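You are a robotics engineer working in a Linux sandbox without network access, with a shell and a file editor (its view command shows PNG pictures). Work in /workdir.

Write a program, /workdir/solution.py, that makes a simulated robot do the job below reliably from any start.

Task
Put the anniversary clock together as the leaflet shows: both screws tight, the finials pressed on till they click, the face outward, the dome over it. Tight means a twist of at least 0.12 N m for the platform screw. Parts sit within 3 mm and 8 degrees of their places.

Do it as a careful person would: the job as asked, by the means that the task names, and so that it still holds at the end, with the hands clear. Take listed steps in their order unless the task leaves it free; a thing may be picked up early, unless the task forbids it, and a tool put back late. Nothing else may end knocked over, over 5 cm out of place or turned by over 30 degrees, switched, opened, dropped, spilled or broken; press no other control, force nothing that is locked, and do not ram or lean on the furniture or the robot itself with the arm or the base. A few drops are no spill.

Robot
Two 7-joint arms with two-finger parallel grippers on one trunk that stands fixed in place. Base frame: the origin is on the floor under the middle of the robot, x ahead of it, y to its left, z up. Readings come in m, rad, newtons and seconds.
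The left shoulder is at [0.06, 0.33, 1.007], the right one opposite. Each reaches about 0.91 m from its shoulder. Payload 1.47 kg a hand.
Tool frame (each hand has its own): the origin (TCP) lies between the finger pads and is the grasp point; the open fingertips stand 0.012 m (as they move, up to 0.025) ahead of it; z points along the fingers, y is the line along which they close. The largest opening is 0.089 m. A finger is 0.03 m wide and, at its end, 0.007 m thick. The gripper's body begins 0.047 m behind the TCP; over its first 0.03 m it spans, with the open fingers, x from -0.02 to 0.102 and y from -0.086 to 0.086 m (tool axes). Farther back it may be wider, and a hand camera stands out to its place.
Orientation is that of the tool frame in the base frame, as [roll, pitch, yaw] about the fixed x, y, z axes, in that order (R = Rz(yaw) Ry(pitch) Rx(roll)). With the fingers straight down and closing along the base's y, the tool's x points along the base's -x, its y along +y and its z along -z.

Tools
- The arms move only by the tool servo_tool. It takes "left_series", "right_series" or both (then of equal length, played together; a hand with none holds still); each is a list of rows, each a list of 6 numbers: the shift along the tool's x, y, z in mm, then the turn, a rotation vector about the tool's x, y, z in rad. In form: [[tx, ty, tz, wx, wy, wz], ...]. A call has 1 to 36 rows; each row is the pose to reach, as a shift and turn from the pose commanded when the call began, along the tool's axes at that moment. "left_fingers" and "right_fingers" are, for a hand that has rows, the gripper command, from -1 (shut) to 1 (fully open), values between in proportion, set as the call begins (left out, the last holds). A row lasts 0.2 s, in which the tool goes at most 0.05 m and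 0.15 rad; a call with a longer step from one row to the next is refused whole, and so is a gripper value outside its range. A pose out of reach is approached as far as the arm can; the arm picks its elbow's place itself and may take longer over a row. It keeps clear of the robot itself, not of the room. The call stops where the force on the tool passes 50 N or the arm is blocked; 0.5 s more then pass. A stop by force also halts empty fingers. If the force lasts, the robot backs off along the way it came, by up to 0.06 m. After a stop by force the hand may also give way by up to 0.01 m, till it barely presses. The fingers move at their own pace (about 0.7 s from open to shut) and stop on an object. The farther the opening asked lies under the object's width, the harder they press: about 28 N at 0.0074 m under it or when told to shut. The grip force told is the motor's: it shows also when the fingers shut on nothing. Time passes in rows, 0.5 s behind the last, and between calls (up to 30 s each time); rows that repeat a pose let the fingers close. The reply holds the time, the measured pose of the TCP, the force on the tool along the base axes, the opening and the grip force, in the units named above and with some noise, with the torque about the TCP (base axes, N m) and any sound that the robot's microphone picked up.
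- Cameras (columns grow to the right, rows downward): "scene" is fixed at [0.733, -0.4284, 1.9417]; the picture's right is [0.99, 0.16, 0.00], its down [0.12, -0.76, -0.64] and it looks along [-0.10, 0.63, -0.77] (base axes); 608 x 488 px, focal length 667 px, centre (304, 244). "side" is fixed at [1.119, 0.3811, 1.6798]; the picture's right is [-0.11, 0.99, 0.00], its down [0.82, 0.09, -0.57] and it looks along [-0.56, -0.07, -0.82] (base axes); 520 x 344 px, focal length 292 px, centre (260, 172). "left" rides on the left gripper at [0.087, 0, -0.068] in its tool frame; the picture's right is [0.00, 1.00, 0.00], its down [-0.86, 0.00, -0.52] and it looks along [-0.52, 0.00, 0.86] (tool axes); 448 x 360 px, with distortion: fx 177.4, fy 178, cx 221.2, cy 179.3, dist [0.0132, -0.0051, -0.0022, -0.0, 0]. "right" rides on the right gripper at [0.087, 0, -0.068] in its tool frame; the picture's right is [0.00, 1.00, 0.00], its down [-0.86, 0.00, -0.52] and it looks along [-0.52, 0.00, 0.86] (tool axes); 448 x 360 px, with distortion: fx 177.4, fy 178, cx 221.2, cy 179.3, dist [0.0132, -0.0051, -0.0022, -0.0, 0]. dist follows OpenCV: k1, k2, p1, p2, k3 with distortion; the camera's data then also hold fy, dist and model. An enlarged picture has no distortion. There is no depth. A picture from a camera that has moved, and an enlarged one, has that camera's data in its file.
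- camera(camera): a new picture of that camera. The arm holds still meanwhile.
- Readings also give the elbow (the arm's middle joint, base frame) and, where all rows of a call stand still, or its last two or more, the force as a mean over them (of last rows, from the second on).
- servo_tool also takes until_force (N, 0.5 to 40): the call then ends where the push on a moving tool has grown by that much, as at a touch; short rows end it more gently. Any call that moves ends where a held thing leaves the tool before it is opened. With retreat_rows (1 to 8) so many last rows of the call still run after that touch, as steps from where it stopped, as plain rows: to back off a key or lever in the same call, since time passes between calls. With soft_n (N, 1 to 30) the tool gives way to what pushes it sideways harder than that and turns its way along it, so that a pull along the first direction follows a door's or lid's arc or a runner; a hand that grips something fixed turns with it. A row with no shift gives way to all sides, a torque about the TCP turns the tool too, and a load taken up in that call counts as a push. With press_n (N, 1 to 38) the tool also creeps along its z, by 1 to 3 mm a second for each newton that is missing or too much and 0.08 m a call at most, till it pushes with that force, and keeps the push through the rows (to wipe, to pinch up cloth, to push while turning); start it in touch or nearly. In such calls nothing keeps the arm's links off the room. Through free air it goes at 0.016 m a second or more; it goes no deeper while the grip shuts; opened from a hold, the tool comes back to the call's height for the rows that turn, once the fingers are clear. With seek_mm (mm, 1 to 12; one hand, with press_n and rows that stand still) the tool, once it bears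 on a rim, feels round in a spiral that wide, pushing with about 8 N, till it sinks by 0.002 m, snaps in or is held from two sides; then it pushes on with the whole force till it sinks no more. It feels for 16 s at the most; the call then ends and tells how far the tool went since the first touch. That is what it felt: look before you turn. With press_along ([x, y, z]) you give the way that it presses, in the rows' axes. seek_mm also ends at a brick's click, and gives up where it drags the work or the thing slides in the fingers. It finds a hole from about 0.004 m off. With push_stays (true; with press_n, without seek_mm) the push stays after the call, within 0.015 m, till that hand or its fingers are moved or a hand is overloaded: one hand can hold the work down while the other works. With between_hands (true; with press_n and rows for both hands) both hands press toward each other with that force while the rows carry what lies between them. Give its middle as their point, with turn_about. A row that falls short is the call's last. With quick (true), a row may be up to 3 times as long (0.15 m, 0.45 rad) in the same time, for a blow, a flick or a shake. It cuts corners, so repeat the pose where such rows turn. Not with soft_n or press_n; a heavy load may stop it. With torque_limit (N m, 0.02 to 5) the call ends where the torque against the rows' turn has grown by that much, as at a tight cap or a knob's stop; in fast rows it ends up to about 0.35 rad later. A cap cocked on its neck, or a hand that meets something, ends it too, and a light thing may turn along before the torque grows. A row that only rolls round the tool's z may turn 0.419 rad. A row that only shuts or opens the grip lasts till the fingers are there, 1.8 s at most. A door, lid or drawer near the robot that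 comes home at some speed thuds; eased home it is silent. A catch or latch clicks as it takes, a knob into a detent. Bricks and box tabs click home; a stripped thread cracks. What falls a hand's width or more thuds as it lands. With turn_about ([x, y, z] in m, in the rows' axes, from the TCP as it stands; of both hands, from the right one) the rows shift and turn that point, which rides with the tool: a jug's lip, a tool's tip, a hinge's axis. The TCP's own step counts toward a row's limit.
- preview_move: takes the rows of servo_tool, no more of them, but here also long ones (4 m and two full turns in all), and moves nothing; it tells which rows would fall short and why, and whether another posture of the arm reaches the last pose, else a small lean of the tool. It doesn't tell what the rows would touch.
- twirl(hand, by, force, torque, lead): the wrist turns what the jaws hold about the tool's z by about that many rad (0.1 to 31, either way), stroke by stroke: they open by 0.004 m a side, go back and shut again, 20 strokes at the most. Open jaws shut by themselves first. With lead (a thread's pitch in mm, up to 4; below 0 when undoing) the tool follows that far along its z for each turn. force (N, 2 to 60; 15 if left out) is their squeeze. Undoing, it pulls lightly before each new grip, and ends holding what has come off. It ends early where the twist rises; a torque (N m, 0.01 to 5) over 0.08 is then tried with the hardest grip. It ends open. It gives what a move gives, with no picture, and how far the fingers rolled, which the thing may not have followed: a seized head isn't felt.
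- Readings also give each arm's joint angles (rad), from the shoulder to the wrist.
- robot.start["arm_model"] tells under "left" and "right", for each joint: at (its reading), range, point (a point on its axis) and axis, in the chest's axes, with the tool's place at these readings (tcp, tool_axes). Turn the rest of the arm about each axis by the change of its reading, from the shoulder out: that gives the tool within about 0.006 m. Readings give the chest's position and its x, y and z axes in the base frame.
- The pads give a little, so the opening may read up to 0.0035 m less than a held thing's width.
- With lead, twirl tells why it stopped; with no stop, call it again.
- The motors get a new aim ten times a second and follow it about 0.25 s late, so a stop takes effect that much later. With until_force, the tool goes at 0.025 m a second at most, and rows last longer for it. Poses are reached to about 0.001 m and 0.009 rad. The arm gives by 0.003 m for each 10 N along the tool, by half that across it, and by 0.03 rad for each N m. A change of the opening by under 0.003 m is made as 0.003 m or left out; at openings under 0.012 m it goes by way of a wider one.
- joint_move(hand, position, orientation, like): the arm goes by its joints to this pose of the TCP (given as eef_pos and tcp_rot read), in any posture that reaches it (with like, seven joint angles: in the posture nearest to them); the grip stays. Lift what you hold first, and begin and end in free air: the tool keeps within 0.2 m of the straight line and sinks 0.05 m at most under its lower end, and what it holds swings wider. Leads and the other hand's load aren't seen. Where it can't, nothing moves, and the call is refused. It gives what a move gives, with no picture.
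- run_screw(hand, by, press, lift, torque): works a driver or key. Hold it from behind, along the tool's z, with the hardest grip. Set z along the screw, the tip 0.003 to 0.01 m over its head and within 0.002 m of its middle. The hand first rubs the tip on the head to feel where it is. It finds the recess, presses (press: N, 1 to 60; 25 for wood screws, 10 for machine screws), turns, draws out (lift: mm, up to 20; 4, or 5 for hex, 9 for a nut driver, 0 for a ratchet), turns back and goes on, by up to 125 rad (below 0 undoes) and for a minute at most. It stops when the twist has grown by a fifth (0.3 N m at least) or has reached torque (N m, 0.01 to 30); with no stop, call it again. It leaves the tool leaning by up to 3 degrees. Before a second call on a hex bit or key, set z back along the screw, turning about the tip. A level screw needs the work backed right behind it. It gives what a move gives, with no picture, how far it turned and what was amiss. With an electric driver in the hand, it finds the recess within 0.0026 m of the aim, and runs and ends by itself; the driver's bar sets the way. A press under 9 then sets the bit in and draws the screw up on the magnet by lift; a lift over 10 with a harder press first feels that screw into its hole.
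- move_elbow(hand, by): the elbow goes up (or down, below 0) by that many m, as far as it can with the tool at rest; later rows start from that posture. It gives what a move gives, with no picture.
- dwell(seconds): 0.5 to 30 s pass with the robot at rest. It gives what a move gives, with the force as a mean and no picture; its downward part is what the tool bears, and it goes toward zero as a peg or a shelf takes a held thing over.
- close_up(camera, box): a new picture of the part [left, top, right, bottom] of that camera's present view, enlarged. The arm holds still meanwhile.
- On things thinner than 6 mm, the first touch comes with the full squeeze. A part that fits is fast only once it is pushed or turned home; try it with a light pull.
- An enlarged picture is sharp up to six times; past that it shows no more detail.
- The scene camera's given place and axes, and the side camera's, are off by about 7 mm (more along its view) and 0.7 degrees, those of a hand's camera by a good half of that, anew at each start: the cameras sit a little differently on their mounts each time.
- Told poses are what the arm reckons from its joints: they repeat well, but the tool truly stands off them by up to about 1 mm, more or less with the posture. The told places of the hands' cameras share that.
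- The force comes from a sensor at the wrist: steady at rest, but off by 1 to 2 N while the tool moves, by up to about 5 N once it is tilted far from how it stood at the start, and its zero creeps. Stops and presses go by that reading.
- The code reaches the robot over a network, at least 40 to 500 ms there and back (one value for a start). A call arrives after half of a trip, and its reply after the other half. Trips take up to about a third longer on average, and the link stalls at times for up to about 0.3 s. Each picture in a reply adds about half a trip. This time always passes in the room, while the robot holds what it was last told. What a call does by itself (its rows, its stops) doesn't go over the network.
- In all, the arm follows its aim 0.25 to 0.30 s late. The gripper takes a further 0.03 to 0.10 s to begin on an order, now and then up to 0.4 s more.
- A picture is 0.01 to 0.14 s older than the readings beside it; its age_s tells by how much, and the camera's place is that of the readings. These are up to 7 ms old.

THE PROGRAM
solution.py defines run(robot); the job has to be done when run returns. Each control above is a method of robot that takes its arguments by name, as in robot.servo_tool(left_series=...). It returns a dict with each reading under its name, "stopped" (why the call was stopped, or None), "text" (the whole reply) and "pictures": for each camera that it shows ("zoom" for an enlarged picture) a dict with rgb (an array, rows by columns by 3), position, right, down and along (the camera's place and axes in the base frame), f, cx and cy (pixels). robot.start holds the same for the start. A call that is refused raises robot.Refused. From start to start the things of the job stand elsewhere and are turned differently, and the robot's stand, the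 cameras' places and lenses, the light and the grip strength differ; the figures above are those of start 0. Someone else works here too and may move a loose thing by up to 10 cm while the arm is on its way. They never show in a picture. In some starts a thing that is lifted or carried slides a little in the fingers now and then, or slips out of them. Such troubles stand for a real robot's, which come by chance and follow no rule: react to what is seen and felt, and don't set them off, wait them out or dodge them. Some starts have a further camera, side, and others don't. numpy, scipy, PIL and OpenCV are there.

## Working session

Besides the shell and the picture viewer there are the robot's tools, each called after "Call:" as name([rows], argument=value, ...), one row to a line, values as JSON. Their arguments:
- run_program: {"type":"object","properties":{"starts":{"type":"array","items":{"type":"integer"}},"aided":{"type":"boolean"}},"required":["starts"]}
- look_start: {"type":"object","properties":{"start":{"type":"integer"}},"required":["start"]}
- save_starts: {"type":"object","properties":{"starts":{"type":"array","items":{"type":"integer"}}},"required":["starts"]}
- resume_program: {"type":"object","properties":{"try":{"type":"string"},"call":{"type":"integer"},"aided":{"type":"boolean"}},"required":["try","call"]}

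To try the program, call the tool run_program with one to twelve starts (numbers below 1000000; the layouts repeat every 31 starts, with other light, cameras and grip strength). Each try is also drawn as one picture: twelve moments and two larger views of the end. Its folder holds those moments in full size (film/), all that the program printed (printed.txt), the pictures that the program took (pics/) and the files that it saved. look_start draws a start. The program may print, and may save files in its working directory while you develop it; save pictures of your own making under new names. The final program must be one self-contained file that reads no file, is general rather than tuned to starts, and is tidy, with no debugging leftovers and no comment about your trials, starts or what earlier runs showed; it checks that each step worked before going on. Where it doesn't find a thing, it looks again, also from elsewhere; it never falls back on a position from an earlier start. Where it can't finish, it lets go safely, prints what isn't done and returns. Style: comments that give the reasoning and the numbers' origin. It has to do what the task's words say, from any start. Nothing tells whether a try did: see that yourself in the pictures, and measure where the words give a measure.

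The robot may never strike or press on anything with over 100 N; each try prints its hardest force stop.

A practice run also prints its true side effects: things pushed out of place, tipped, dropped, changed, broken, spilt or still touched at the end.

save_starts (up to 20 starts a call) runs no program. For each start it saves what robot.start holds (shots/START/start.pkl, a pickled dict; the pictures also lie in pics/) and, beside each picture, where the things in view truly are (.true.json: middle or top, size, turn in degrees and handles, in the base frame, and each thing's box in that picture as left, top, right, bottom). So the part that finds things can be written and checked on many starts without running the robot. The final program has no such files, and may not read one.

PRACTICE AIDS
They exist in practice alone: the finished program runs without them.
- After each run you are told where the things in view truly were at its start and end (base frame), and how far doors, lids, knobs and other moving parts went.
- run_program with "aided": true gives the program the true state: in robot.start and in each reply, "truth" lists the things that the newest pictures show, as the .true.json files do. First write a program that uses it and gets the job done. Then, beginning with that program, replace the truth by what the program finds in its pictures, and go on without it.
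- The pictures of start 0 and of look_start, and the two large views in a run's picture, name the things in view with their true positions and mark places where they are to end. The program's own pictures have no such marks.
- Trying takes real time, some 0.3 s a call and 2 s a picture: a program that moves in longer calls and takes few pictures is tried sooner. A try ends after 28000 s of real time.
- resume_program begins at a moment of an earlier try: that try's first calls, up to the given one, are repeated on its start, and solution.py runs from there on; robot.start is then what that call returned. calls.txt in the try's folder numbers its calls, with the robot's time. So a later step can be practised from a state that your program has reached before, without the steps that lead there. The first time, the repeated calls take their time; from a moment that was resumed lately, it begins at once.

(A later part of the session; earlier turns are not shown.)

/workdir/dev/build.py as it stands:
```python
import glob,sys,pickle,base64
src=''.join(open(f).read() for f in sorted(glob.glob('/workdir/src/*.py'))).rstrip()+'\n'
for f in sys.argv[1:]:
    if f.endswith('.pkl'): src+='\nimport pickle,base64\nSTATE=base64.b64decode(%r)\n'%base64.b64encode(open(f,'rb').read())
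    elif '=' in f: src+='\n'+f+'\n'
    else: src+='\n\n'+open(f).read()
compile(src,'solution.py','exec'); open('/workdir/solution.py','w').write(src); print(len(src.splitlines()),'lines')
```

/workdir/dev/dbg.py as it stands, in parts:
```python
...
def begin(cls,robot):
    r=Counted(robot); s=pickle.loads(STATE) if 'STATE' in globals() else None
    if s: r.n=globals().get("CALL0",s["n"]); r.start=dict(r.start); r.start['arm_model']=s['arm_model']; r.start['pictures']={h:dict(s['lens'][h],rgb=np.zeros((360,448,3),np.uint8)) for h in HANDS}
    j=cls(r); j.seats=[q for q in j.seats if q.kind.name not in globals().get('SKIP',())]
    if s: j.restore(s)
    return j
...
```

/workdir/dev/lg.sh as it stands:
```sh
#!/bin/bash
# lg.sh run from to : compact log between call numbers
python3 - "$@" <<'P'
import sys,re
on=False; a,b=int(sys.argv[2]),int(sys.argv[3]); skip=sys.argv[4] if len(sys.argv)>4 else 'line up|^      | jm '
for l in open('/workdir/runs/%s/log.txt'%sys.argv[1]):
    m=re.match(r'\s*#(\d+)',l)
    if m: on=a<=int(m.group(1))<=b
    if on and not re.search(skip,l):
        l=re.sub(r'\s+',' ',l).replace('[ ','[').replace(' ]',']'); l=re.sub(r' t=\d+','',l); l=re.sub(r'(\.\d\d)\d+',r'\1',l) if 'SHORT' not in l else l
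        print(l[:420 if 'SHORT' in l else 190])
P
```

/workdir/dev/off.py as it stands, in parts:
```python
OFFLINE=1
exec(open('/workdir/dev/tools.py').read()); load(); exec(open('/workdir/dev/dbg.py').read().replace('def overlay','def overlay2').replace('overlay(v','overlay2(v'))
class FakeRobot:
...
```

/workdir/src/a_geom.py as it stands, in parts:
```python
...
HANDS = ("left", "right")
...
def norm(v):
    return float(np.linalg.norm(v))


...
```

```bash
cd /workdir; export OMP_NUM_THREADS=1 OPENBLAS_NUM_THREADS=1
python - <<'P'
import re
s=open('dev/build.py').read()
s=s.replace("""src+='\\nimport pickle,base64\\nSTATE=base64.b64decode(%r)\\n'%base64.b64encode(open(f,'rb').read())""","""src+='\\nimport pickle,base64\\nSTATE=globals().get("STATE",[])+[base64.b64decode(%r)]\\n'%base64.b64encode(open(f,'rb').read())""")
open('dev/build.py','w').write(s)
s=open('dev/dbg.py').read()
s=s.replace("s=pickle.loads(STATE) if 'STATE' in globals() else None","s=min(map(pickle.loads,STATE),key=lambda s:sum(norm(np.array(s['reply'][h+'_eef_pos'])-robot.start[h+'_eef_pos']) for h in HANDS)) if 'STATE' in globals() else None")
open('dev/dbg.py','w').write(s)
P
ls runs/045_start0/s0* | head -8; ls runs/045_start14/s0*|head -7
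python dev/build.py dev/dbg.py runs/045_start1/s0286_finial2.pkl runs/045_start12/s0260_finial2.pkl runs/045_start0/s0262_finial2.pkl runs/045_start14/s0253_finial2.pkl KEEP=1 MAXT=3 "SKIP=('pendulum','weight','screw')"
```

```text
runs/045_start0/s0148_pillar1.pkl
runs/045_start0/s0181_platform1.pkl
runs/045_start0/s0227_movement1.pkl
runs/045_start0/s0262_finial2.pkl
runs/045_start0/s0423_finial2.pkl
runs/045_start0/s0658_finial2.pkl
runs/045_start0/s0777_finial2.pkl
runs/045_start0/s0811_finial2.pkl
runs/045_start14/s0140_pillar1.pkl
runs/045_start14/s0172_platform1.pkl
runs/045_start14/s0216_movement1.pkl
runs/045_start14/s0253_finial2.pkl
runs/045_start14/s0281_finial2.pkl
runs/045_start14/s0317_finial2.pkl
runs/045_start14/s0456_finial2.pkl
2621 lines
```

Call:
resume_program(try="runs/045_start12", call=260)

```text
start 12: the program ran to its end; ended at 526 s after 201 calls; force stops 0; side effects: none; picture: runs/046_start12/film.png
truly, at the start (base frame, m): clock base middle [0.656, 0.072, 0.788], turned 108.0 degrees; pendulum middle [0.666, 0.274, 0.779], turned 1.0 degrees; pendulum weight middle [0.563, 0.277, 0.756], turned 69.0 degrees; pendulum weight middle [0.687, 0.539, 0.748], turned 51.0 degrees; pendulum weight middle [0.537, 0.497, 0.748], turned -53.0 degrees; pendulum weight middle [0.65, 0.363, 0.756], turned 74.0 degrees; pillar middle [0.66, 0.48, 0.781], turned -90.0 degrees; pillar middle [0.66, 0.42, 0.781], turned -90.0 degrees; platform middle [0.813, 0.461, 0.757], turned -160.0 degrees; clock movement middle [0.67, -0.308, 0.769], turned 163.0 degrees; clock face middle [0.765, 0.315, 0.776], turned -90.0 degrees; clear dome middle [0.772, -0.165, 0.845], turned -166.0 degrees; platform screw middle [0.568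, -0.073, 0.744], turned -169.0 degrees; platform screw middle [0.667, -0.076, 0.744], turned -32.0 degrees; finial middle [0.671, -0.24, 0.754], turned 60.0 degrees; finial middle [0.74, -0.3, 0.754], turned -100.0 degrees
truly, at the end (base frame, m): clock base middle [0.656, 0.072, 0.788], turned 108.0 degrees; pendulum middle [0.666, 0.274, 0.779], turned 1.0 degrees; pendulum weight middle [0.563, 0.277, 0.756], turned 69.0 degrees; pendulum weight middle [0.687, 0.539, 0.748], turned 51.0 degrees; pendulum weight middle [0.537, 0.497, 0.748], turned -53.0 degrees; pendulum weight middle [0.65, 0.363, 0.756], turned 74.0 degrees; pillar middle [0.669, 0.031, 0.798], turned -138.0 degrees; pillar middle [0.643, 0.112, 0.798], turned -128.0 degrees; platform middle [0.656, 0.072, 0.837], turned 108.0 degrees; clock movement middle [0.659, 0.072, 0.857], turned 107.0 degrees; clock face middle [0.765, 0.315, 0.776], turned -90.0 degrees; clear dome middle [0.913, 0.482, 0.837], turned -117.0 degrees; platform screw middle [0.568, -0.073, 0.744], turned -169.0 degrees; platform screw middle [0.667, -0.076, 0.744], turned -32.0 degrees; finial middle [0.659, 0.054, 0.89], turned -176.0 degrees; finial middle [0.739, -0.3, 0.754], turned 173.0 degrees
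While trying to fit the finial (2 to go): the finial slipped out of the right hand.
While trying to press finial 1 home: no free way for the hand.
While trying to press finial 1 home: no free way for the hand.
Not done: press finial 1 home; fit the finial (1 to go); fit the face (1 to go); fit the dome (1 to go).
calls 461 t 526 real 299
```

```bash
cd /workdir; dev/lg.sh 046_start12 0 999; cat src/f_world.py
```

```text
#260 step fit the finial (2 to go) 
#260 plan finial left 0.18 right 6.18 staged [3. 0. 20.91 -0. -1570.8 -0.] 
#270 examine finial [670.7 -239.3 754.1] tilt 90.8 0.92 
#270 plan finial left 0.18 right 6.12 staged [3. 0. 20.91 -0. -1570.8 -0.] 
#275 last look finial [670.7 -239.3 754.2] tilt 90.5 0.92 0.93 
#278 grip finial 0.01 0.01 [-0.29 -0.47 -0.22 0.46 -2.06 1.04] 
TROUBLE the finial slipped out of the right hand ['work', 'bring', 'set_down', 'travel', 'cross_over', 'swing_to', 'use'] 
#283 step fit the finial (2 to go) 
#370 survey table 0.74 
#386 base turn bit [657.4 71.7 821.6] tilt 0.1 0.65 [-0.77 -0.21 -0.44 2.15 0.28 5.77] 
#386 plan finial left 0.18 left 7.18 staged [11.5 -15.5 21.41 -1209.2 1209.2 1209.2] 
#395 examine finial [675.7 -155.9 754.7] tilt 90.7 0.96 
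#395 plan finial left 0.18 left 7.04 staged [11.5 -15.5 20.11 -1209.2 1209.2 1209.2] 
#395 plan finial left 0.18 right 2.43 direct [-21.5 0. 20.91 0. 1570.8 0.] 
#395 without dome 0 7.04 2.43 
#403 examine dome [772.6 -164.2 845.] tilt 0.0 0.93 
#408 last look dome [772.6 -164.6 844.6] tilt 0.1 0.93 1.0 
#411 grip dome 0.02 0.02 [0.27 0.06 -0.32 5.24 1.26 -3.91] 
#417 in hand dome [920.3 483.9 847.3] tilt 6.0 1.0 [-4.92 -0.02 0.29 0.23 100.07 0.4] 
#419 set down True [-0.11 -0.16 0.62] 
#421 plan finial left 0.18 right 2.43 direct [-21.5 0. 20.91 0. 1570.8 0.] 
#432 examine finial [675.9 -155.7 754.2] tilt 91.0 0.83 
#432 plan finial left 0.18 right 2.45 direct [-21.5 0. 20.91 0. 1570.8 0.] 
#436 last look finial [675.9 -155.8 754.2] tilt 91.3 0.87 0.88 
#439 grip finial 0.01 0.01 [-0.06 0.19 -0.6 -0.49 -4.51 -0.07] 
#446 in hand finial [657.9 54. 906.] tilt 0.3 0.72 [-0.09 0. -0.01 0. 2.05 0.37] 
#448 host movement [658.5 72.8 857.1] tilt 0.1 0.86 [-0.05 -0.05 -0.02 0.43 0.36 -0.19] 
#450 mark bit [658.5 54.7 875.1] tilt 0.1 0.74 [0.17 -0.19 0.] 
#455 lowered True [-0.14 -0.12 2.02] [-0.1 0.6 1.4] 
#459 confirm finial [659.3 54.6 888.2] tilt 0.5 0.87 [-0.57 0.62 0.87 4.91 -7.27 -0.] 
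#459 step press finial 1 home 
TROUBLE no free way for the hand ['work', 'press_home', 'travel', 'park', 'cross_over', 'route'] 
#461 step press finial 1 home 
TROUBLE no free way for the hand ['work', 'survey', 'survey', 'overview', 'travel', 'park', 'cross_over', 'route'] 
# ---------------------------------------------------------------- kinds of part, and how each can be held

def spins(n):
    return np.array([turn(z=2 * np.pi * k / n) for k in range(n)])


class Grip:
    """The tool's pose in a part's frame when the pads, this far apart, hold it at this point."""

    def __init__(self, pose, point, width, cost):
        self.pose, self.point, self.width, self.cost = pose, point, width, cost
        self.axial, self.camera_high = pose[2, 2] < -0.999, pose[2, 0] > -0.72


class Hold:
    """A place to pinch (mm): its height and x in the part, azimuths of the closing line, width between the pads.

    depths: how far the fingertips may pass that place, the best first; leans: the angles (degrees)
    that the fingers may make with the part's axis; offsets: how far the place may lie off the pads' middle.
    """

    axes = np.eye(4)

    def __init__(self, height, azimuths, width, depths, leans=range(0, 91, 15), cost=0.0, offsets=(0, 6, 10), x=0):
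        self.point, self.azimuths, self.width, self.depths = np.array([x, 0, height]) * MM, azimuths, width, depths
        self.leans, self.cost, self.offsets = leans, cost, offsets

    def grips(self, solid):
        point, width = self.point, self.width * MM
        boxes = hand_boxes(width)
        for bearing, lean, offset, depth in itertools.product(
                self.azimuths, {s * a for a in self.leans for s in SIDES},
                {s * x for x in self.offsets for s in SIDES}, self.depths):
            pose = (shift(*point) @ self.axes @ turn(z=np.radians(bearing - 90)) @ turn(y=np.pi + np.radians(lean))
                    @ shift(-offset * MM, 0, depth * MM - fingertip(width)))
            gaps = box_gaps(solid.cloud, pose, boxes, 1)
            if gaps[:3].min() > -0.4 * MM and gaps[3:].min() > 4 * MM:
                yield Grip(pose, point, width, self.cost + abs(lean) / 90 + (offset / 16) ** 2
                           + 0.25 * self.depths.index(depth))


class EndHold(Hold):
    """By both ends: the only hold on a round part that lies crosswise so far away that the hand must lean out to it."""

    axes = frame([0, 0, 0], [1, 0, 0], [0, 1, 0])

    def __init__(self, length):
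        super().__init__(length / 2, (90, 270), length, (4.5, 3.2), (0,), 1.5, (0, 8, 11.5))


class Kind:
    """symmetry: the turns that leave the part looking the same.

    rests: the ways it can lie on a flat top, the handiest first: each as the tilt of its axis and
    the azimuth, in its own frame, of the side that is then uppermost (degrees).
    """

    def __init__(self, name, solid, symmetry, rests, holds):
        self.name, self.solid, self.symmetry, self.holds = name, solid, symmetry, holds
        self.count = {"weight": 4, "pillar": 2, "screw": 2, "finial": 2}.get(name, 1)
        self.round, self.rests = len(symmetry) > 4, [self.resting(*rest) for rest in rests]

    def resting(self, tilt, side=0):
        """The pose in which it lies like that at height zero, with its middle over the origin."""
        T = turn(y=-np.radians(tilt)) @ turn(z=-np.radians(side))
        return shift(*-apply(T, self.solid.middle)[:2], -apply(T, self.solid.points)[:, 2].min()) @ T

    def nearest_rest(self, pose):
        """Number of the rest that a pose is most like."""
        ups = (pose @ self.symmetry)[:, 2, :3]
        return int(np.argmax([(ups @ rest[2, :3]).max() for rest in self.rests]))

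    def grips(self):
        return [grip for hold in self.holds for grip in hold.grips(self.solid)]


def with_ends_swapped(turns, height):
    return np.concatenate([turns, turns @ shift(z=height * MM) @ turn(y=np.pi)])


ROUND = spins(24)
KINDS = {kind.name: kind for kind in [
    Kind("base", BASE, spins(2), [(0,)], []),
    Kind("pendulum", PENDULUM, spins(4), [(0,), (23,), (109,)], [
        Hold(45, (0, 22.5, 45, 67.5), 12.9, (7,), range(0, 76, 15), offsets=(0, 8))]),
    Kind("weight", WEIGHT, with_ends_swapped(spins(48), 15.8), [(0,), (90,)], [
        Hold(7.9, (90,), 16, (5.5, 4), (0, 8, 15, 30, 45, 60, 75, 90), offsets=(0, 9, 11.5)), EndHold(15.8)]),
    Kind("pillar", PILLAR, with_ends_swapped(ROUND, PILLAR_HEIGHT), [(0,), (90,)], [
        Hold(PILLAR_HEIGHT - 2, (90,), 15.2, (16,), (0,), offsets=(0,)),
        Hold(38, (90,), 13.8, (5,), (60, 75, 90), 0.3, (0,)),
        Hold(38, (90,), 15.2, (5,), (15, 30, 45), 0.5, (0, 8)), EndHold(PILLAR_HEIGHT)]),
    Kind("platform", PLATFORM, spins(2), [(0,), (90, 90), (146, 90)], [
        Hold(2.1, (90,), 28, (6, 3, 1.3), (0, 10, 20, 30, 45), offsets=(0, 11)),
        # Flat on the ground, leaning fingers have only their round corners for it: 0.7 mm over its underside.
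        *[Hold(2.1, (90,), 28, (3.5 - 2.1 / np.cos(np.radians(lean)),), (lean,), 1 + x / 10, (12.2,), x)
          for lean in (20, 30, 40, 50) for x in (0, 10, 22)],
        Hold(9, range(0, 180, 20), 3.6, (3.2,), (30, 45, 55), 6.0, (12.2,), 12)]),
    Kind("screw", SCREW, ROUND, [(0,), (46,), (180,)], [
        Hold(6.3, (90,), 9, (1.2,), (0,), offsets=(0, 5, 8.5)),
        Hold(4.8, (90,), 12.3, (3,), range(0, 91, 10), 1.5, (0, 11.5)),
        Hold(1.2, (90,), 4.7, (2.2,), (116, 120, 125, 135, 150, 180), 0.0, (0, 12.5))]),
    Kind("movement", MOVEMENT, spins(1), [(0,), (90, 270), (90, 0), (90, 180), (101, 90)], [
        Hold(26, (90, 270), 22, (10, 5), range(0, 91, 15), offsets=(0, 8)),
        Hold(30, (0, 180), 48, (6,), range(0, 91, 15), 0.6, (0, 8))]),
    Kind("finial", FINIAL, ROUND, [(0,), (90,)], [
        Hold(10, (90,), 11.7, (6.5, 4), range(0, 151, 15), offsets=(0, 7, 11.5)), EndHold(31)]),
    Kind("face", FACE, spins(1), [(90, 270), (90, 90)], [
        Hold(42, (0, 180), 49.6, (7, 4), (0, 15, 30, 45), offsets=(0, 9)),
        Hold(40, (0, 180), 49.6, (1,), (45, 60, 75, 90), 1.0, (0, 11.5))]),
    Kind("screwdriver", SCREWDRIVER, ROUND, [(83,)], [
        Hold(76, (90,), 34.6, (6, 3.5, 1), (25, 35, 45, 55, 65, 75, 83), offsets=(0, 6))]),
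    Kind("dome", DOME, ROUND, [(0,)], [Hold(186, (90,), 22, (8, 5), range(0, 61, 15))])]}


class Thing:
    def __init__(self, solid, pose, kind=None, share=1.0):
        self.solid, self.pose, self.kind = solid, pose, kind
        self.share = share  # of its outline that was borne out when it was found
        self.host = None    # what it is fitted on

    @property
    def middle(self):
        return apply(self.pose, self.solid.middle)

    @property
    def placed(self):
        return self.solid, self.pose


def part(name, pose, share=1.0):
    return Thing(KINDS[name].solid, pose, KINDS[name], share)


# ---------------------------------------------------------------- what stands where, and the room left for a hand

class World:
    def __init__(self, table):
        self.table, self.boards, self.scenery, self.parts = table, [], [], []
        self.top = None     # outline of the table's top
        self.unseen = 0.0   # up to this height (base frame) there may be things not yet found

    def doubt(self):
        """Till the next survey, ways lead over the top of the leaflet, which is the tallest thing."""
        self.unseen = self.table + LEAFLET.high[2] + 0.02

    @property
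    def centre(self):
        """Midway between the boards, with x from the left one to the right one."""
        left, right = (b.pose[:3, 3] for b in self.boards)
        return frame((left + right) / 2, UP, right - left)

    @property
    def things(self):
        return self.boards + self.scenery + self.parts

    def ground(self, points):
        """Height of the table or board under each point."""
        points = np.asarray(points, float)
        z = np.full(points.shape[:-1], self.table)
        for b in self.boards:
            on = (np.abs(apply(inv(b.pose), points)[..., :2]) < b.solid.high[:2]).all(-1)
            z = np.where(on, self.table + BOARD_THICK, z)
        return z

    def shift_with_load(self, thing, pose):
        """Give a thing a new pose, and take along what is fitted on it."""
        for other in self.parts:
            if other.host is thing:
                self.shift_with_load(other, pose @ inv(thing.pose) @ other.pose)
        thing.pose = pose

    def near(self, point, radius, but=()):
        """(solid, pose) of the things about a point, to be drawn with one that is being fitted."""
        return [t.placed for t in self.things if t not in but and norm(t.middle - point) < radius + t.solid.radius]


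class Room:
    """The world's obstacles as points: all of them near the fingers, one in 10 mm for the rest of the hand."""

    def __init__(self, world, but=(), extra=()):
        self.world, self.to_centre = world, inv(world.centre)
        clouds = [apply(T, solid.cloud) for solid, T in [t.placed for t in world.things if t not in but] + list(extra)]
        self.fine = np.vstack(clouds + [np.zeros((1, 3))])
        self.coarse = np.asfortranarray(thinned(self.fine, 0.01), np.float32)
        self.tree, self.coarse_tree = (cKDTree(points, balanced_tree=False) for points in (self.fine, self.coarse))

    def pierced(self, tools, boxes):
        """A quick test of many poses at once: whether something lies right within the hand."""
        probes = boxes.mean(1)[:, None] + np.diff(boxes, axis=1) * np.outer([-0.5, 0, 0.5], [0, 0, 1])
        radii = np.repeat(np.diff(boxes, axis=1).min((1, 2)) / 2, 3)
        probes[..., 2] = np.clip(probes[..., 2], boxes[:, :1, 2] + radii[::3, None], boxes[:, 1:, 2] - radii[::3, None])
        probes = np.vstack([*probes, *probes * [1, -1, 1]])
        points = tools[:, None, :3, 3] + np.einsum("kij,pj->kpi", tools[:, :3, :3], probes)
        return (self.coarse_tree.query(points, distance_upper_bound=radii.max())[0] < np.tile(radii, 2)).any(1)

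    def gap(self, T, boxes, corners, exact=True):
        """Room between the hand and the things, and between the fingers and the ground.

        Only the fingers may come really close: the rest of the hand is known less well.
        """
        gaps = box_gaps(self.coarse, T, boxes) - 5 * MM
        if exact and gaps[:3].min() < 8 * MM:
            low, high = boxes[:3, 0].min(0), boxes[:3, 1].max(0)
            close = self.tree.query_ball_point(apply(T, [0, 0, (low[2] + high[2]) / 2]), np.hypot(high[1], 0.039) + 8 * MM)
            gaps[:3] = np.minimum(box_gaps(self.fine[close], T, boxes[:3], 1) - [0, 0, 1.5 * MM], 8 * MM)
        points = apply(T, corners)
        height = points[:, 2] - self.world.ground(points) - np.where(corners[:, 2] < -0.04, 6 * MM, 0)
        # The table fills a recess 1.3 m wide; the forearm joins the wrist sideways, and needs more room.
        to_wall = 0.61 + 0.015 * (not exact) - np.abs(apply(self.to_centre, points)[:, 0]) - np.where(corners[:, 2] < -0.2, 0.07, 0)
        return min(gaps.min(), to_wall.min()), height.min()

    def load_gap(self, solid, T):
        """Room round the bounding box of a thing that is carried."""
        box, lowest = np.array([[solid.low, solid.high]]) - solid.middle, apply(T, solid.points)
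        return min(box_gaps(self.coarse, T @ shift(*solid.middle), box)[0] - 3 * MM,
                   (lowest[:, 2] - self.world.ground(lowest)).min())

    def free(self, arm, T, opening):
        """Room for the hand, its load and the forearm on the way somewhere."""
        boxes, corners = hand_shape(round(opening, 3))
        gap = min(self.gap(T, boxes, corners, exact=False))
        if arm.held:
            gap = min(gap, self.load_gap(arm.held[0].solid, T @ arm.held[1]))
        wrist = arm.wrist(T)
        forearm = wrist + np.outer([0, 0.25, 0.5], arm.shoulder + 0.25 * UP - wrist)
        return min(gap, lengths(self.coarse[:, None] - forearm).min() - 0.06)

    def elbow_gap(self, arm, elbow):
        return min(0.55 - abs(apply(self.to_centre, elbow)[0]), elbow[0] - arm.shoulder[0] + arm.rear)

    def suits(self, arm, T):
        """Whether the arm truly reaches a pose, with room for its elbow; strain is only a quick estimate."""
        joints = arm.posture(T)
        return joints is not None and self.elbow_gap(arm, arm.chain(joints)[1][3]) > -0.01


@functools.lru_cache(maxsize=256)
def hand_shape(opening, gap=None):
    boxes = hand_boxes(opening, gap)
    return boxes, hand_corners(boxes)


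def route(arm, room, goal, opening):
    """A short way to a pose that keeps 12 mm from everything; right at a tight end less will do.

    Rows never set the elbow right again, and can leave the wrist flipped over; so the hand only goes up and
    down by rows, and crosses by the joints into a posture of our choice.
    Returns the stations up, the postures across and the stations down.
    """
    ends = (arm.pose, arm.reading("joint angles")), (goal, arm.posture(goal))
    ample, at_ends = 0.012, [room.free(arm, T, opening) - 2 * MM for T, _ in ends]

    def lifted(T, height, back):
        out = T.copy()
        out[:3, 3] += back * unit((arm.shoulder - T[:3, 3]) * [1, 1, 0])
        out[2, 3] = max(out[2, 3], height)
        return out

    def follow(end, A, B, joints):
        for share in np.linspace(0, 1, int(norm(A[:3, 3] - B[:3, 3]) / 0.015 + 1.99))[1:]:
            T = A + (B - A) * share
            wanted = min(ample, at_ends[end] + 0.15 * norm((T - ends[end][0])[:2, 3]))
            if joints is not None:
                joints = arm.solve(T, joints) if room.free(arm, T, opening) > wanted else None
        return joints

    @functools.cache
    def leg(end, height, back):
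        """From an end up to that height: straight up while the arm reaches, then back toward the shoulder."""
        T, joints = ends[end]
        top = lifted(T, height, back)
        for share in (1, 0.6, 0.3, 0) if back else (1,):
            knee = lifted(T, T[2, 3] + share * (height - T[2, 3]), 0)
            reached = follow(end, knee, top, follow(end, T, knee, joints))
            if reached is not None:
                return [B for A, B in ((T, knee), (knee, top)) if not np.allclose(A, B)], reached
        return None

    def crossing(a, b, splits=2):
        """Postures that lead from a to b. The joints move evenly, so the tool sags on a long swing; that one is split."""
        A, B = arm.chain(a)[0], arm.chain(b)[0]
        n = int(norm(A[:3, 3] - B[:3, 3]) / 0.02 + np.abs(a - b).max() / 0.12) + 2
        for share in sorted(np.arange(1, n) / n, key=lambda share: abs(share - 0.5)):
            T, points, _ = arm.chain(a + (b - a) * share)
            # Well within what joint_move allows, so that it takes this plain way.
            if T[2, 3] < min(A[2, 3], B[2, 3]) - 0.03 or norm((T - A - (B - A) * share)[:3, 3]) > 0.12:
                T = arm.chain((a + b) / 2)[0]
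                T[:3, 3] = (A + B)[:3, 3] / 2
                middle = arm.solve(T, (a + b) / 2, [0] * 6) if splits else None
                first = middle is not None and crossing(a, middle, splits - 1)
                second = first and crossing(middle, b, splits - 1)
                return second and first + second
            if room.elbow_gap(arm, points[3]) < min(room.elbow_gap(arm, arm.reading("elbow")), 0) - 0.02:
                return None
            if room.free(arm, T, opening) < ample:
                return None
        return [b]

    backs, low = (0, 0.04, 0.08, 0.14, 0.22), max(min(T[2, 3] for T, _ in ends), room.world.unseen + 0.03)
    for _, height, back in sorted((rise + 1.2 * back, low + rise, back) for back in backs
                                  for rise in (0, 0.03, 0.06, 0.1, 0.14, 0.18, 0.23, 0.29, 0.36)):
        up, down = (next(filter(None, (leg(end, height, b) for b in backs if b >= back)), None) for end in (0, 1))
        postures = up and down and crossing(up[1], down[1])
        if postures:
            return up[0], postures, down[0][::-1][1:] + [goal] * bool(down[0])
    raise Trouble("no free way for the hand")


# ---------------------------------------------------------------- choosing a grip

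OPEN_BY = 6 * MM    # round a part that is to be picked up
LET_GO_BY = 4 * MM  # from one that is set down


def backed(T, way):
    """The tool's pose that much higher, as nearly as it can go without moving along its closing line."""
    return shift(*(way * unit(UP - T[:3, 1] * T[2, 1]))) @ T


def tightness(gap, ample, least):
    return np.inf if gap < least else 2.0 * max(1 - gap / ample, 0) ** 2


class Stances:
    """The ways for one arm to have a part at one of some poses, with each grip; coming and going straight up."""

    def __init__(self, arm, room, grips, poses, rise, spare, costs=0.0):
        self.arm, self.room, self.grips, self.poses, self.rise, self.spare = arm, room, grips, poses, rise, spare
        self.tools = poses[None] @ np.array([g.pose for g in grips])[:, None]
        lean = np.arccos(np.clip(-self.tools[..., 2, 2], -1, 1))
        roll = np.arcsin(np.minimum(np.abs(self.tools[..., 2, 1]), 1))
        self.rough = (np.maximum(arm.strain(self.tools), arm.strain(shift(z=rise) @ self.tools))
                      + 0.3 * lean + 2 * roll + np.where(roll > 0.5, np.inf, 0) + costs)
        for g in range(len(grips)):
            lowest = (self.shape(g)[1] @ self.tools[g, :, 2, :3].T).min(0) + self.tools[g, :, 2, 3]
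            self.rough[g, lowest < room.world.table + 0.4 * MM] = np.inf
        self.bound, self.known = self.rough.min(1), {}

    def shape(self, g):
        return hand_shape(self.grips[g].width + self.spare, self.grips[g].width)

    def cost(self, g, k, limit=np.inf):
        shape = self.shape(g)
        gap, height = self.room.gap(self.tools[g, k], *shape)
        cost = self.rough[g, k] + tightness(gap, 5 * MM, 0.5 * MM) + tightness(height, 2 * MM, 0.4 * MM) / 2
        for up in np.arange(0.012, self.rise + 0.011, 0.012):
            if cost < limit:
                higher = self.room.gap(backed(self.tools[g, k], up), *shape)[0]
                if higher < gap:
                    cost, gap = cost + tightness(higher, 5 * MM, 0.5 * MM), higher
        leaning = self.tools[g, k, 2, 2] > -0.95
        if cost < limit and leaning and not self.room.suits(self.arm, raised(self.tools[g, k], self.rise)):
            return np.inf
        return cost

    def best(self, g):
        """Cost and number of the best pose for this grip."""
        if g not in self.known:
            self.known[g] = self.search(g)
        return self.known[g]

    def search(self, g):
        best, order = (np.inf, None), np.argsort(self.rough[g])[:min(100, np.isfinite(self.rough[g]).sum())]
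        for k in order[~self.room.pierced(self.tools[g, order], self.shape(g)[0])]:
            if self.rough[g, k] >= best[0]:
                break
            best = min(best, (self.cost(g, k, best[0]), k), key=lambda pair: pair[0])
        return best


class Strokes(Stances):
    """Stances all round a screw, 15 degrees apart; a stroke needs so many steps of them in a row, clockwise."""

    STEPS = 7

    def search(self, g):
        costs = [self.cost(g, k) if np.isfinite(rough) else np.inf for k, rough in enumerate(self.rough[g])]
        worst = np.max([np.roll(costs, step) for step in range(self.STEPS + 1)], axis=0)
        return worst.min(), int(worst.argmin())


class Plan:
    def __init__(self, cost=np.inf, thing=None, arm=None, grip=None, poses=(None,), spare=OPEN_BY, seat=None):
        self.cost, self.thing, self.arm, self.grip, self.spare = cost, thing, arm, grip, spare
        self.poses, self.taken, self.put = poses, poses[0], poses[-1]    # the part's pose at each end
        self.seat = seat    # None if it is only set down


def best_plan(thing, *ends, seat=None):
    """The cheapest grip that suits these ends of a carry."""
    plan, grips = Plan(), ends[0].grips
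    bounds = np.array([g.cost for g in grips]) + sum(end.bound for end in ends)
    for g in np.argsort(bounds):
        cost, poses = bounds[g], []
        for end in ends:
            if cost < plan.cost:
                more, k = end.best(g)
                cost += more - end.bound[g]
                poses.append(None if k is None else end.poses[k])
        if cost < plan.cost:
            plan = Plan(cost, thing, ends[0].arm, grips[g], poses, ends[0].spare, seat)
    return plan


def cheapest(plans):
    return min(plans, key=lambda plan: plan.cost, default=Plan())
```

View /workdir/runs/046_start12/film.png

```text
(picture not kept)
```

```bash
cd /workdir; sed -n 1,250p src/h_hands.py
```

```text
# ---------------------------------------------------------------- looking, picking up and putting down

class Hands:
    def __init__(self, robot):
        self.robot, self.link = robot, Link(robot)
        self.arms = [Arm(self.link, name) for name in HANDS]
        self.lens = {name: robot.start["pictures"][name] for name in HANDS}
        self.world = None

    # ------------------------------------------------------------ moving

    def room(self, arm, but=()):
        return Room(self.world, [*but, *(arm.held or ())[:1]])

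    def move(self, arm, *stations, **options):
        why = arm.go(*stations, **options)
        if why:
            raise Trouble(f"the {arm.name} arm stopped: {why}")

    def cross_over(self, arm, goal, *then, opening=None):
        up, postures, down = route(arm, self.room(arm), goal, max(arm.opening, opening or 0))
        if up:
            self.move(arm, *up)
        for joints in postures:
            arm.swing_to(joints)
        self.move(arm, *down, *then, opening=opening)

    def park(self, arm):
        """Out of the other arm's way: above everything, and as far to its own side as the walls allow."""
        room, side = self.room(arm), np.sign(arm.shoulder[1])
        rests = [arm.posed(arm.shoulder + 0.43 * level(side * bearing) + 0.07 * UP, -UP, 0) for bearing in (0.2, 0, -0.2)]
        if all(norm(arm.pose[:3, 3] - rest[:3, 3]) > 0.02 for rest in rests):
            self.cross_over(arm, max(rests, key=lambda T: min(room.free(arm, T, arm.opening), 0.015)))

    def travel(self, arm, goal, *then, opening=None):
        for other in self.arms:
            if other is not arm:
                self.park(other)
        self.cross_over(arm, goal, *then, opening=opening)

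    # ------------------------------------------------------------ pictures

    def enlarged(self, arm, centre, half):
        """An undistorted picture of a part of the hand camera's field: its centre and half its height in pixels."""
        size = np.array(self.lens[arm.name]["rgb"].shape[1::-1])
        half = np.clip(half, size[1] / 12, size[1] / 2) * size / size[1]
        centre = np.clip(centre, half, size - half)
        box = [int(round(v)) for v in (*(centre - half), *(centre + half))]
        # A picture is older than the pose told with it, so it only counts if the arm has not moved meanwhile.
        before = (arm.pose @ CAMERA_MOUNT)[:3, 3]
        for _ in range(5):
            picture = self.robot.close_up(camera=arm.name, box=box)["pictures"]["zoom"]
            if norm(picture["position"] - before) < 0.35 * MM:
                break
            before = np.array(picture["position"])
        return picture

    def view(self, arm, picture):
        view = View(picture, arm.eye)
        view.hidden_by = [(fingers(arm.opening), view.tool)]
        return view

    def snap(self, arm, point, radius):
        lens = self.lens[arm.name]
        x, y, z = apply(inv(arm.pose @ CAMERA_MOUNT @ arm.eye.offset), point)
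        scale = lens["f"] / max(z, 0.03)
        centre = np.array([lens["cx"] + x * scale, lens["cy"] + y * scale])
        return self.view(arm, self.enlarged(arm, centre, radius * scale * np.hypot(1, np.hypot(x, y) / z)))

    def panorama(self, arm):
        """The hand camera's field above the fingers, three times as sharp, from six enlarged pictures."""
        lens, whole = self.lens[arm.name], None
        height, width = lens["rgb"].shape[:2]
        for place in itertools.product((1 / 6, 3 / 6, 5 / 6), (1 / 6, 3 / 6)):
            tile = self.enlarged(arm, np.multiply(place, (width, height)), height / 6 + 3)
            whole = whole or dict(tile, rgb=np.zeros((2 * height, 3 * width, 3), np.uint8),
                                  **{key: 3 * lens[key] for key in ("f", "cx", "cy")})
            s = whole["f"] / tile["f"]
            to_whole = np.array([[s, 0, whole["cx"] - s * tile["cx"]], [0, s, whole["cy"] - s * tile["cy"]]])
            cv2.warpAffine(tile["rgb"], to_whole, (3 * width, 2 * height), whole["rgb"], borderMode=cv2.BORDER_TRANSPARENT)
        return self.view(arm, whole)

    def vantage(self, arm, point, radius, earlier=(), distance=None, slant=0.6, bearings=(0, -0.35)):
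        """A pose from which the camera sees a place freely, and from another side than the earlier views.

        About 35 degrees off the vertical is best: from straight above, flat brass glares white.
        """
        room, out = self.room(arm), azimuth(point - arm.shoulder)
        tools = np.array([arm.posed(point, np.sin(lean) * level(out + side) - np.cos(lean) * UP, twist)
                          for lean, side in [(0, 0)] + list(itertools.product((0.3, 0.55, 0.8, 1.05), (-1, -0.5, 0, 0.5, 1)))
                          for twist in np.arange(-2.4, 2.5, 0.4)])
        options = []
        for far, bearing in itertools.product((1, 1.25, 1.6, 2.1), bearings):
            way = far * (distance or max(0.15, 0.09 + 1.3 * radius))
            T = tools.copy()
            T[:, :3, 3] = point - T[:, :3, :3] @ apply(CAMERA_MOUNT, way * np.array([0, np.sin(bearing), np.cos(bearing)]))
            sight = (T @ CAMERA_MOUNT)[:, :3, 3] - point
            sight /= lengths(sight)[:, None]
            cost = (arm.strain(T) + 2 * np.abs(np.arccos(sight[:, 2]) - slant) + 1.5 * (far - 1)
                    + 0.5 * lengths(T[:, :3, 3] - arm.pose[:3, 3]))
            cost[(T[:, 2, :3] @ hand_shape(FULL_OPENING)[1].T).min(1) + T[:, 2, 3] < self.world.unseen] = np.inf
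            for view in earlier:
                cost += 3 * np.maximum(0.8 - np.arccos(np.clip(sight @ unit(view.pose[:3, 3] - point), -1, 1)), 0)
            options += [(c, pose, s, way) for c, pose, s in zip(cost, T, sight) if np.isfinite(c)]
        best = np.inf, None
        for cost, T, sight, way in sorted(options, key=lambda option: option[0]):
            if cost >= best[0]:
                break
            along = (room.coarse - point) @ sight
            aside = lengths(room.coarse - point - np.outer(along, sight))
            cost += 2 * ((along > radius + 0.008) & (along < way) & (aside < min(radius, 0.02) + 0.006)).any()
            if (cost < best[0] and room.free(arm, T, FULL_OPENING if arm.held is None else arm.opening) > 0.015
                    and room.suits(arm, T)):
                best = cost, T
        if best[1] is None:
            raise Trouble("no place to look from")
        return best[1]

    def look(self, arm, point, radius, earlier=(), margin=0.012, **wishes):
        self.travel(arm, self.vantage(arm, point, radius, earlier, **wishes), opening=None if arm.held else FULL_OPENING)
        return self.snap(arm, point, radius + margin)

    def refit(self, thing, views, prior=FREE, reach=3 * MM, pose=None):
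        """The thing's pose by these views, and how much of its outline they bear out."""
        others = self.world.near(thing.middle, thing.solid.radius + 0.06, [thing] + [a.held[0] for a in self.arms if a.held])
        guess = thing.pose if pose is None else pose
        pose, share = fit(thing.solid, guess, views, prior, others, reach)
        if thing.solid is DOME:    # from above, its thin ring is seen edge-on and hardly shows
            share = max(share, fit(KNOB, pose, views, belief([3e-4] * 3 + [1e-3] * 3), others, MM)[1])
        if thing.kind.round:    # its spin doesn't show, and must not wander
            pose = pose @ turn(z=-to_row(inv(guess) @ pose)[5])
        return pose, share

    # ------------------------------------------------------------ picking up and putting down

    def pick(self, plan, views):
        arm, grip, thing = plan.arm, plan.grip, plan.thing
        spin = inv(thing.pose) @ plan.taken
        self.travel(arm, backed(plan.taken @ grip.pose, 0.04),
                    backed(plan.taken @ grip.pose, 0.022), opening=grip.width + plan.spare + 0.01)
        # A last look, for someone may have moved it meanwhile.
        view = self.snap(arm, thing.middle, thing.solid.radius + 0.008)
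        pose, share = self.refit(thing, views + [view], self.resting_belief(thing.pose))
        _, there = self.refit(thing, [view], belief([3e-4] * 3 + [0.02] * 3), MM, pose)
        self.note("last look", thing, pose, [view], share, there)
        if there < 0.3:
            raise Trouble(f"the {thing.kind.name} is no longer where it was")
        thing.pose = pose
        goal = pose @ spin @ grip.pose
        self.move(arm, backed(goal, 0.02), backed(goal, 0.012), opening=grip.width + plan.spare, step=0.008)
        grip.cost += 0.7    # unless it works now, another grip is tried next
        if arm.go(goal, step=2 * MM, until_force=4) and norm(arm.pose[:3, 3] - goal[:3, 3]) > 2 * MM:
            raise Trouble(f"the fingers met something on their way to the {thing.kind.name}")
        arm.grip(max(grip.width - 0.008, 0))
        self.note("grip", thing.kind.name, grip.width, arm.opening, to_row(inv(goal) @ arm.pose) * 1000)
        if abs(arm.opening - grip.width) > 2 * MM:
            raise Trouble(f"the fingers closed to {arm.opening / MM:.1f} mm on the {thing.kind.name}")
        grip.cost -= 0.7
        # The pads centre the part and square it up; only its place and lean in their plane stay as they were.
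        at_point = inv(grip.pose) @ shift(*grip.point)
        at_point[:3, :3] = np.eye(3)
        error = to_row(inv(at_point) @ inv(arm.pose) @ pose @ spin @ grip.pose @ at_point) * [1, 0, 1, 0, 1, 0]
        arm.held, arm.plan = (thing, at_point @ from_row(error) @ inv(at_point) @ inv(grip.pose)), plan
        self.move(arm, backed(arm.aim, 0.012), backed(arm.aim, 0.04), step=0.012)

    @staticmethod
    def resting_belief(pose):
        return FLAT if abs(pose[2, 2]) > 0.99999 else FREE

    def pads(self, arm):
        """The tool's axes at the pinched place, in the held part's frame."""
        pose = arm.held[1]
        return inv(pose) @ shift(*apply(pose, arm.plan.grip.point))

    @staticmethod
    def feel_hold(arm):
        thing, width = arm.held[0], arm.plan.grip.width
        if arm.opening < width - 4 * MM:    # the fingers have closed on nothing
            arm.held = None
        if abs(arm.opening - width) > 2.5 * MM:
            raise Trouble(f"the {thing.kind.name} has slipped")

    def in_hand(self, arm):
        """Look at the held part, and allow for any slide in the fingers."""
        self.feel_hold(arm)
        (thing, pose), pads = arm.held, self.pads(arm)
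        view = self.snap(arm, apply(arm.pose @ pose, thing.solid.middle), thing.solid.radius + 0.008)
        held, reach = view.tool @ pose, 1.5 * MM + 0.03 * thing.solid.radius
        seen, share = self.refit(thing, [view], belief([4e-4, 2e-4, 8e-4, 0.005, 0.01, 0.005], pads), reach, held)
        if share < 0.55:
            # It may have slid down or swung. One view shows little of that, so it has to fit clearly better.
            prior = belief([8e-4, 2e-4, 15e-4, 0.008, 0.04, 0.008], pads)
            slid = max((self.refit(thing, [view], prior, reach, backed(held @ pads, -drop * MM) @ turn(y=lean) @ inv(pads))
                        for drop in (0, 3, 6, 9) for lean in (0, 0.12, -0.12)), key=lambda fitted: fitted[1])
            if slid[1] > share + 0.18:
                seen, share = slid
        if share < 0.25:
            raise Trouble(f"the {thing.kind.name} does not sit in the fingers as it was taken")
        self.note("in hand", thing, seen, [view], share, to_row(inv(pads) @ inv(pose) @ inv(view.tool) @ seen @ pads) * 1000)
        arm.held = thing, inv(view.tool) @ seen

    def let_go(self, arm):
        (thing, pose), arm.held = arm.held, None
        thing.pose = arm.pose @ pose
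        arm.grip(max(arm.plan.grip.width, arm.opening) + LET_GO_BY)
        self.move(arm, backed(arm.aim, 0.01), backed(arm.aim, 0.04), step=0.015)

    def set_down(self, arm, pose, look=True):
        def tool(height):
            return raised(pose @ inv(arm.held[1]), height)

        self.travel(arm, tool(0.03), tool(0.014))
        if look:
            self.in_hand(arm)
        self.move(arm, tool(0.012))
        lowest = apply(pose, arm.held[0].solid.points)
        aloft = (lowest[:, 2] - self.world.ground(lowest)).min() > 0.004 and arm.held[0].solid in (SCREW, WEIGHT)
        why = arm.go(tool(0 if aloft else -0.003), step=1.5 * MM, until_force=3)
        self.note("set down", bool(why), (arm.pose[:3, 3] - tool(0)[:3, 3]) * 1000)
        self.let_go(arm)

    def free_hands(self):
        """After a trouble: put back what a hand still holds, and get the fingers up and away from the work."""
        self.world.doubt()
        for arm in self.arms:
            with contextlib.suppress(Trouble):
                if arm.held:
                    self.set_down(arm, arm.plan.taken, look=False)
            with contextlib.suppress(Trouble):
                if arm.held:    # no way back: let it down where it is
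                    arm.go(raised(arm.aim, self.world.table - arm.aim[2, 3]), step=4 * MM, until_force=3)
                    self.let_go(arm)
            with contextlib.suppress(Trouble):
                if arm.aim[2, 3] < self.world.table + 0.22:
                    arm.held = None
                    arm.grip(arm.opening + OPEN_BY)
                    arm.go(backed(arm.aim, 0.04), step=0.01)

    def note(self, *what):
        pass


# ---------------------------------------------------------------- taking stock

DESK = 0.74     # a desk's usual height; only for the first search, after which it is measured


class Scout(Hands):
    def __init__(self, robot):
        super().__init__(robot)
```

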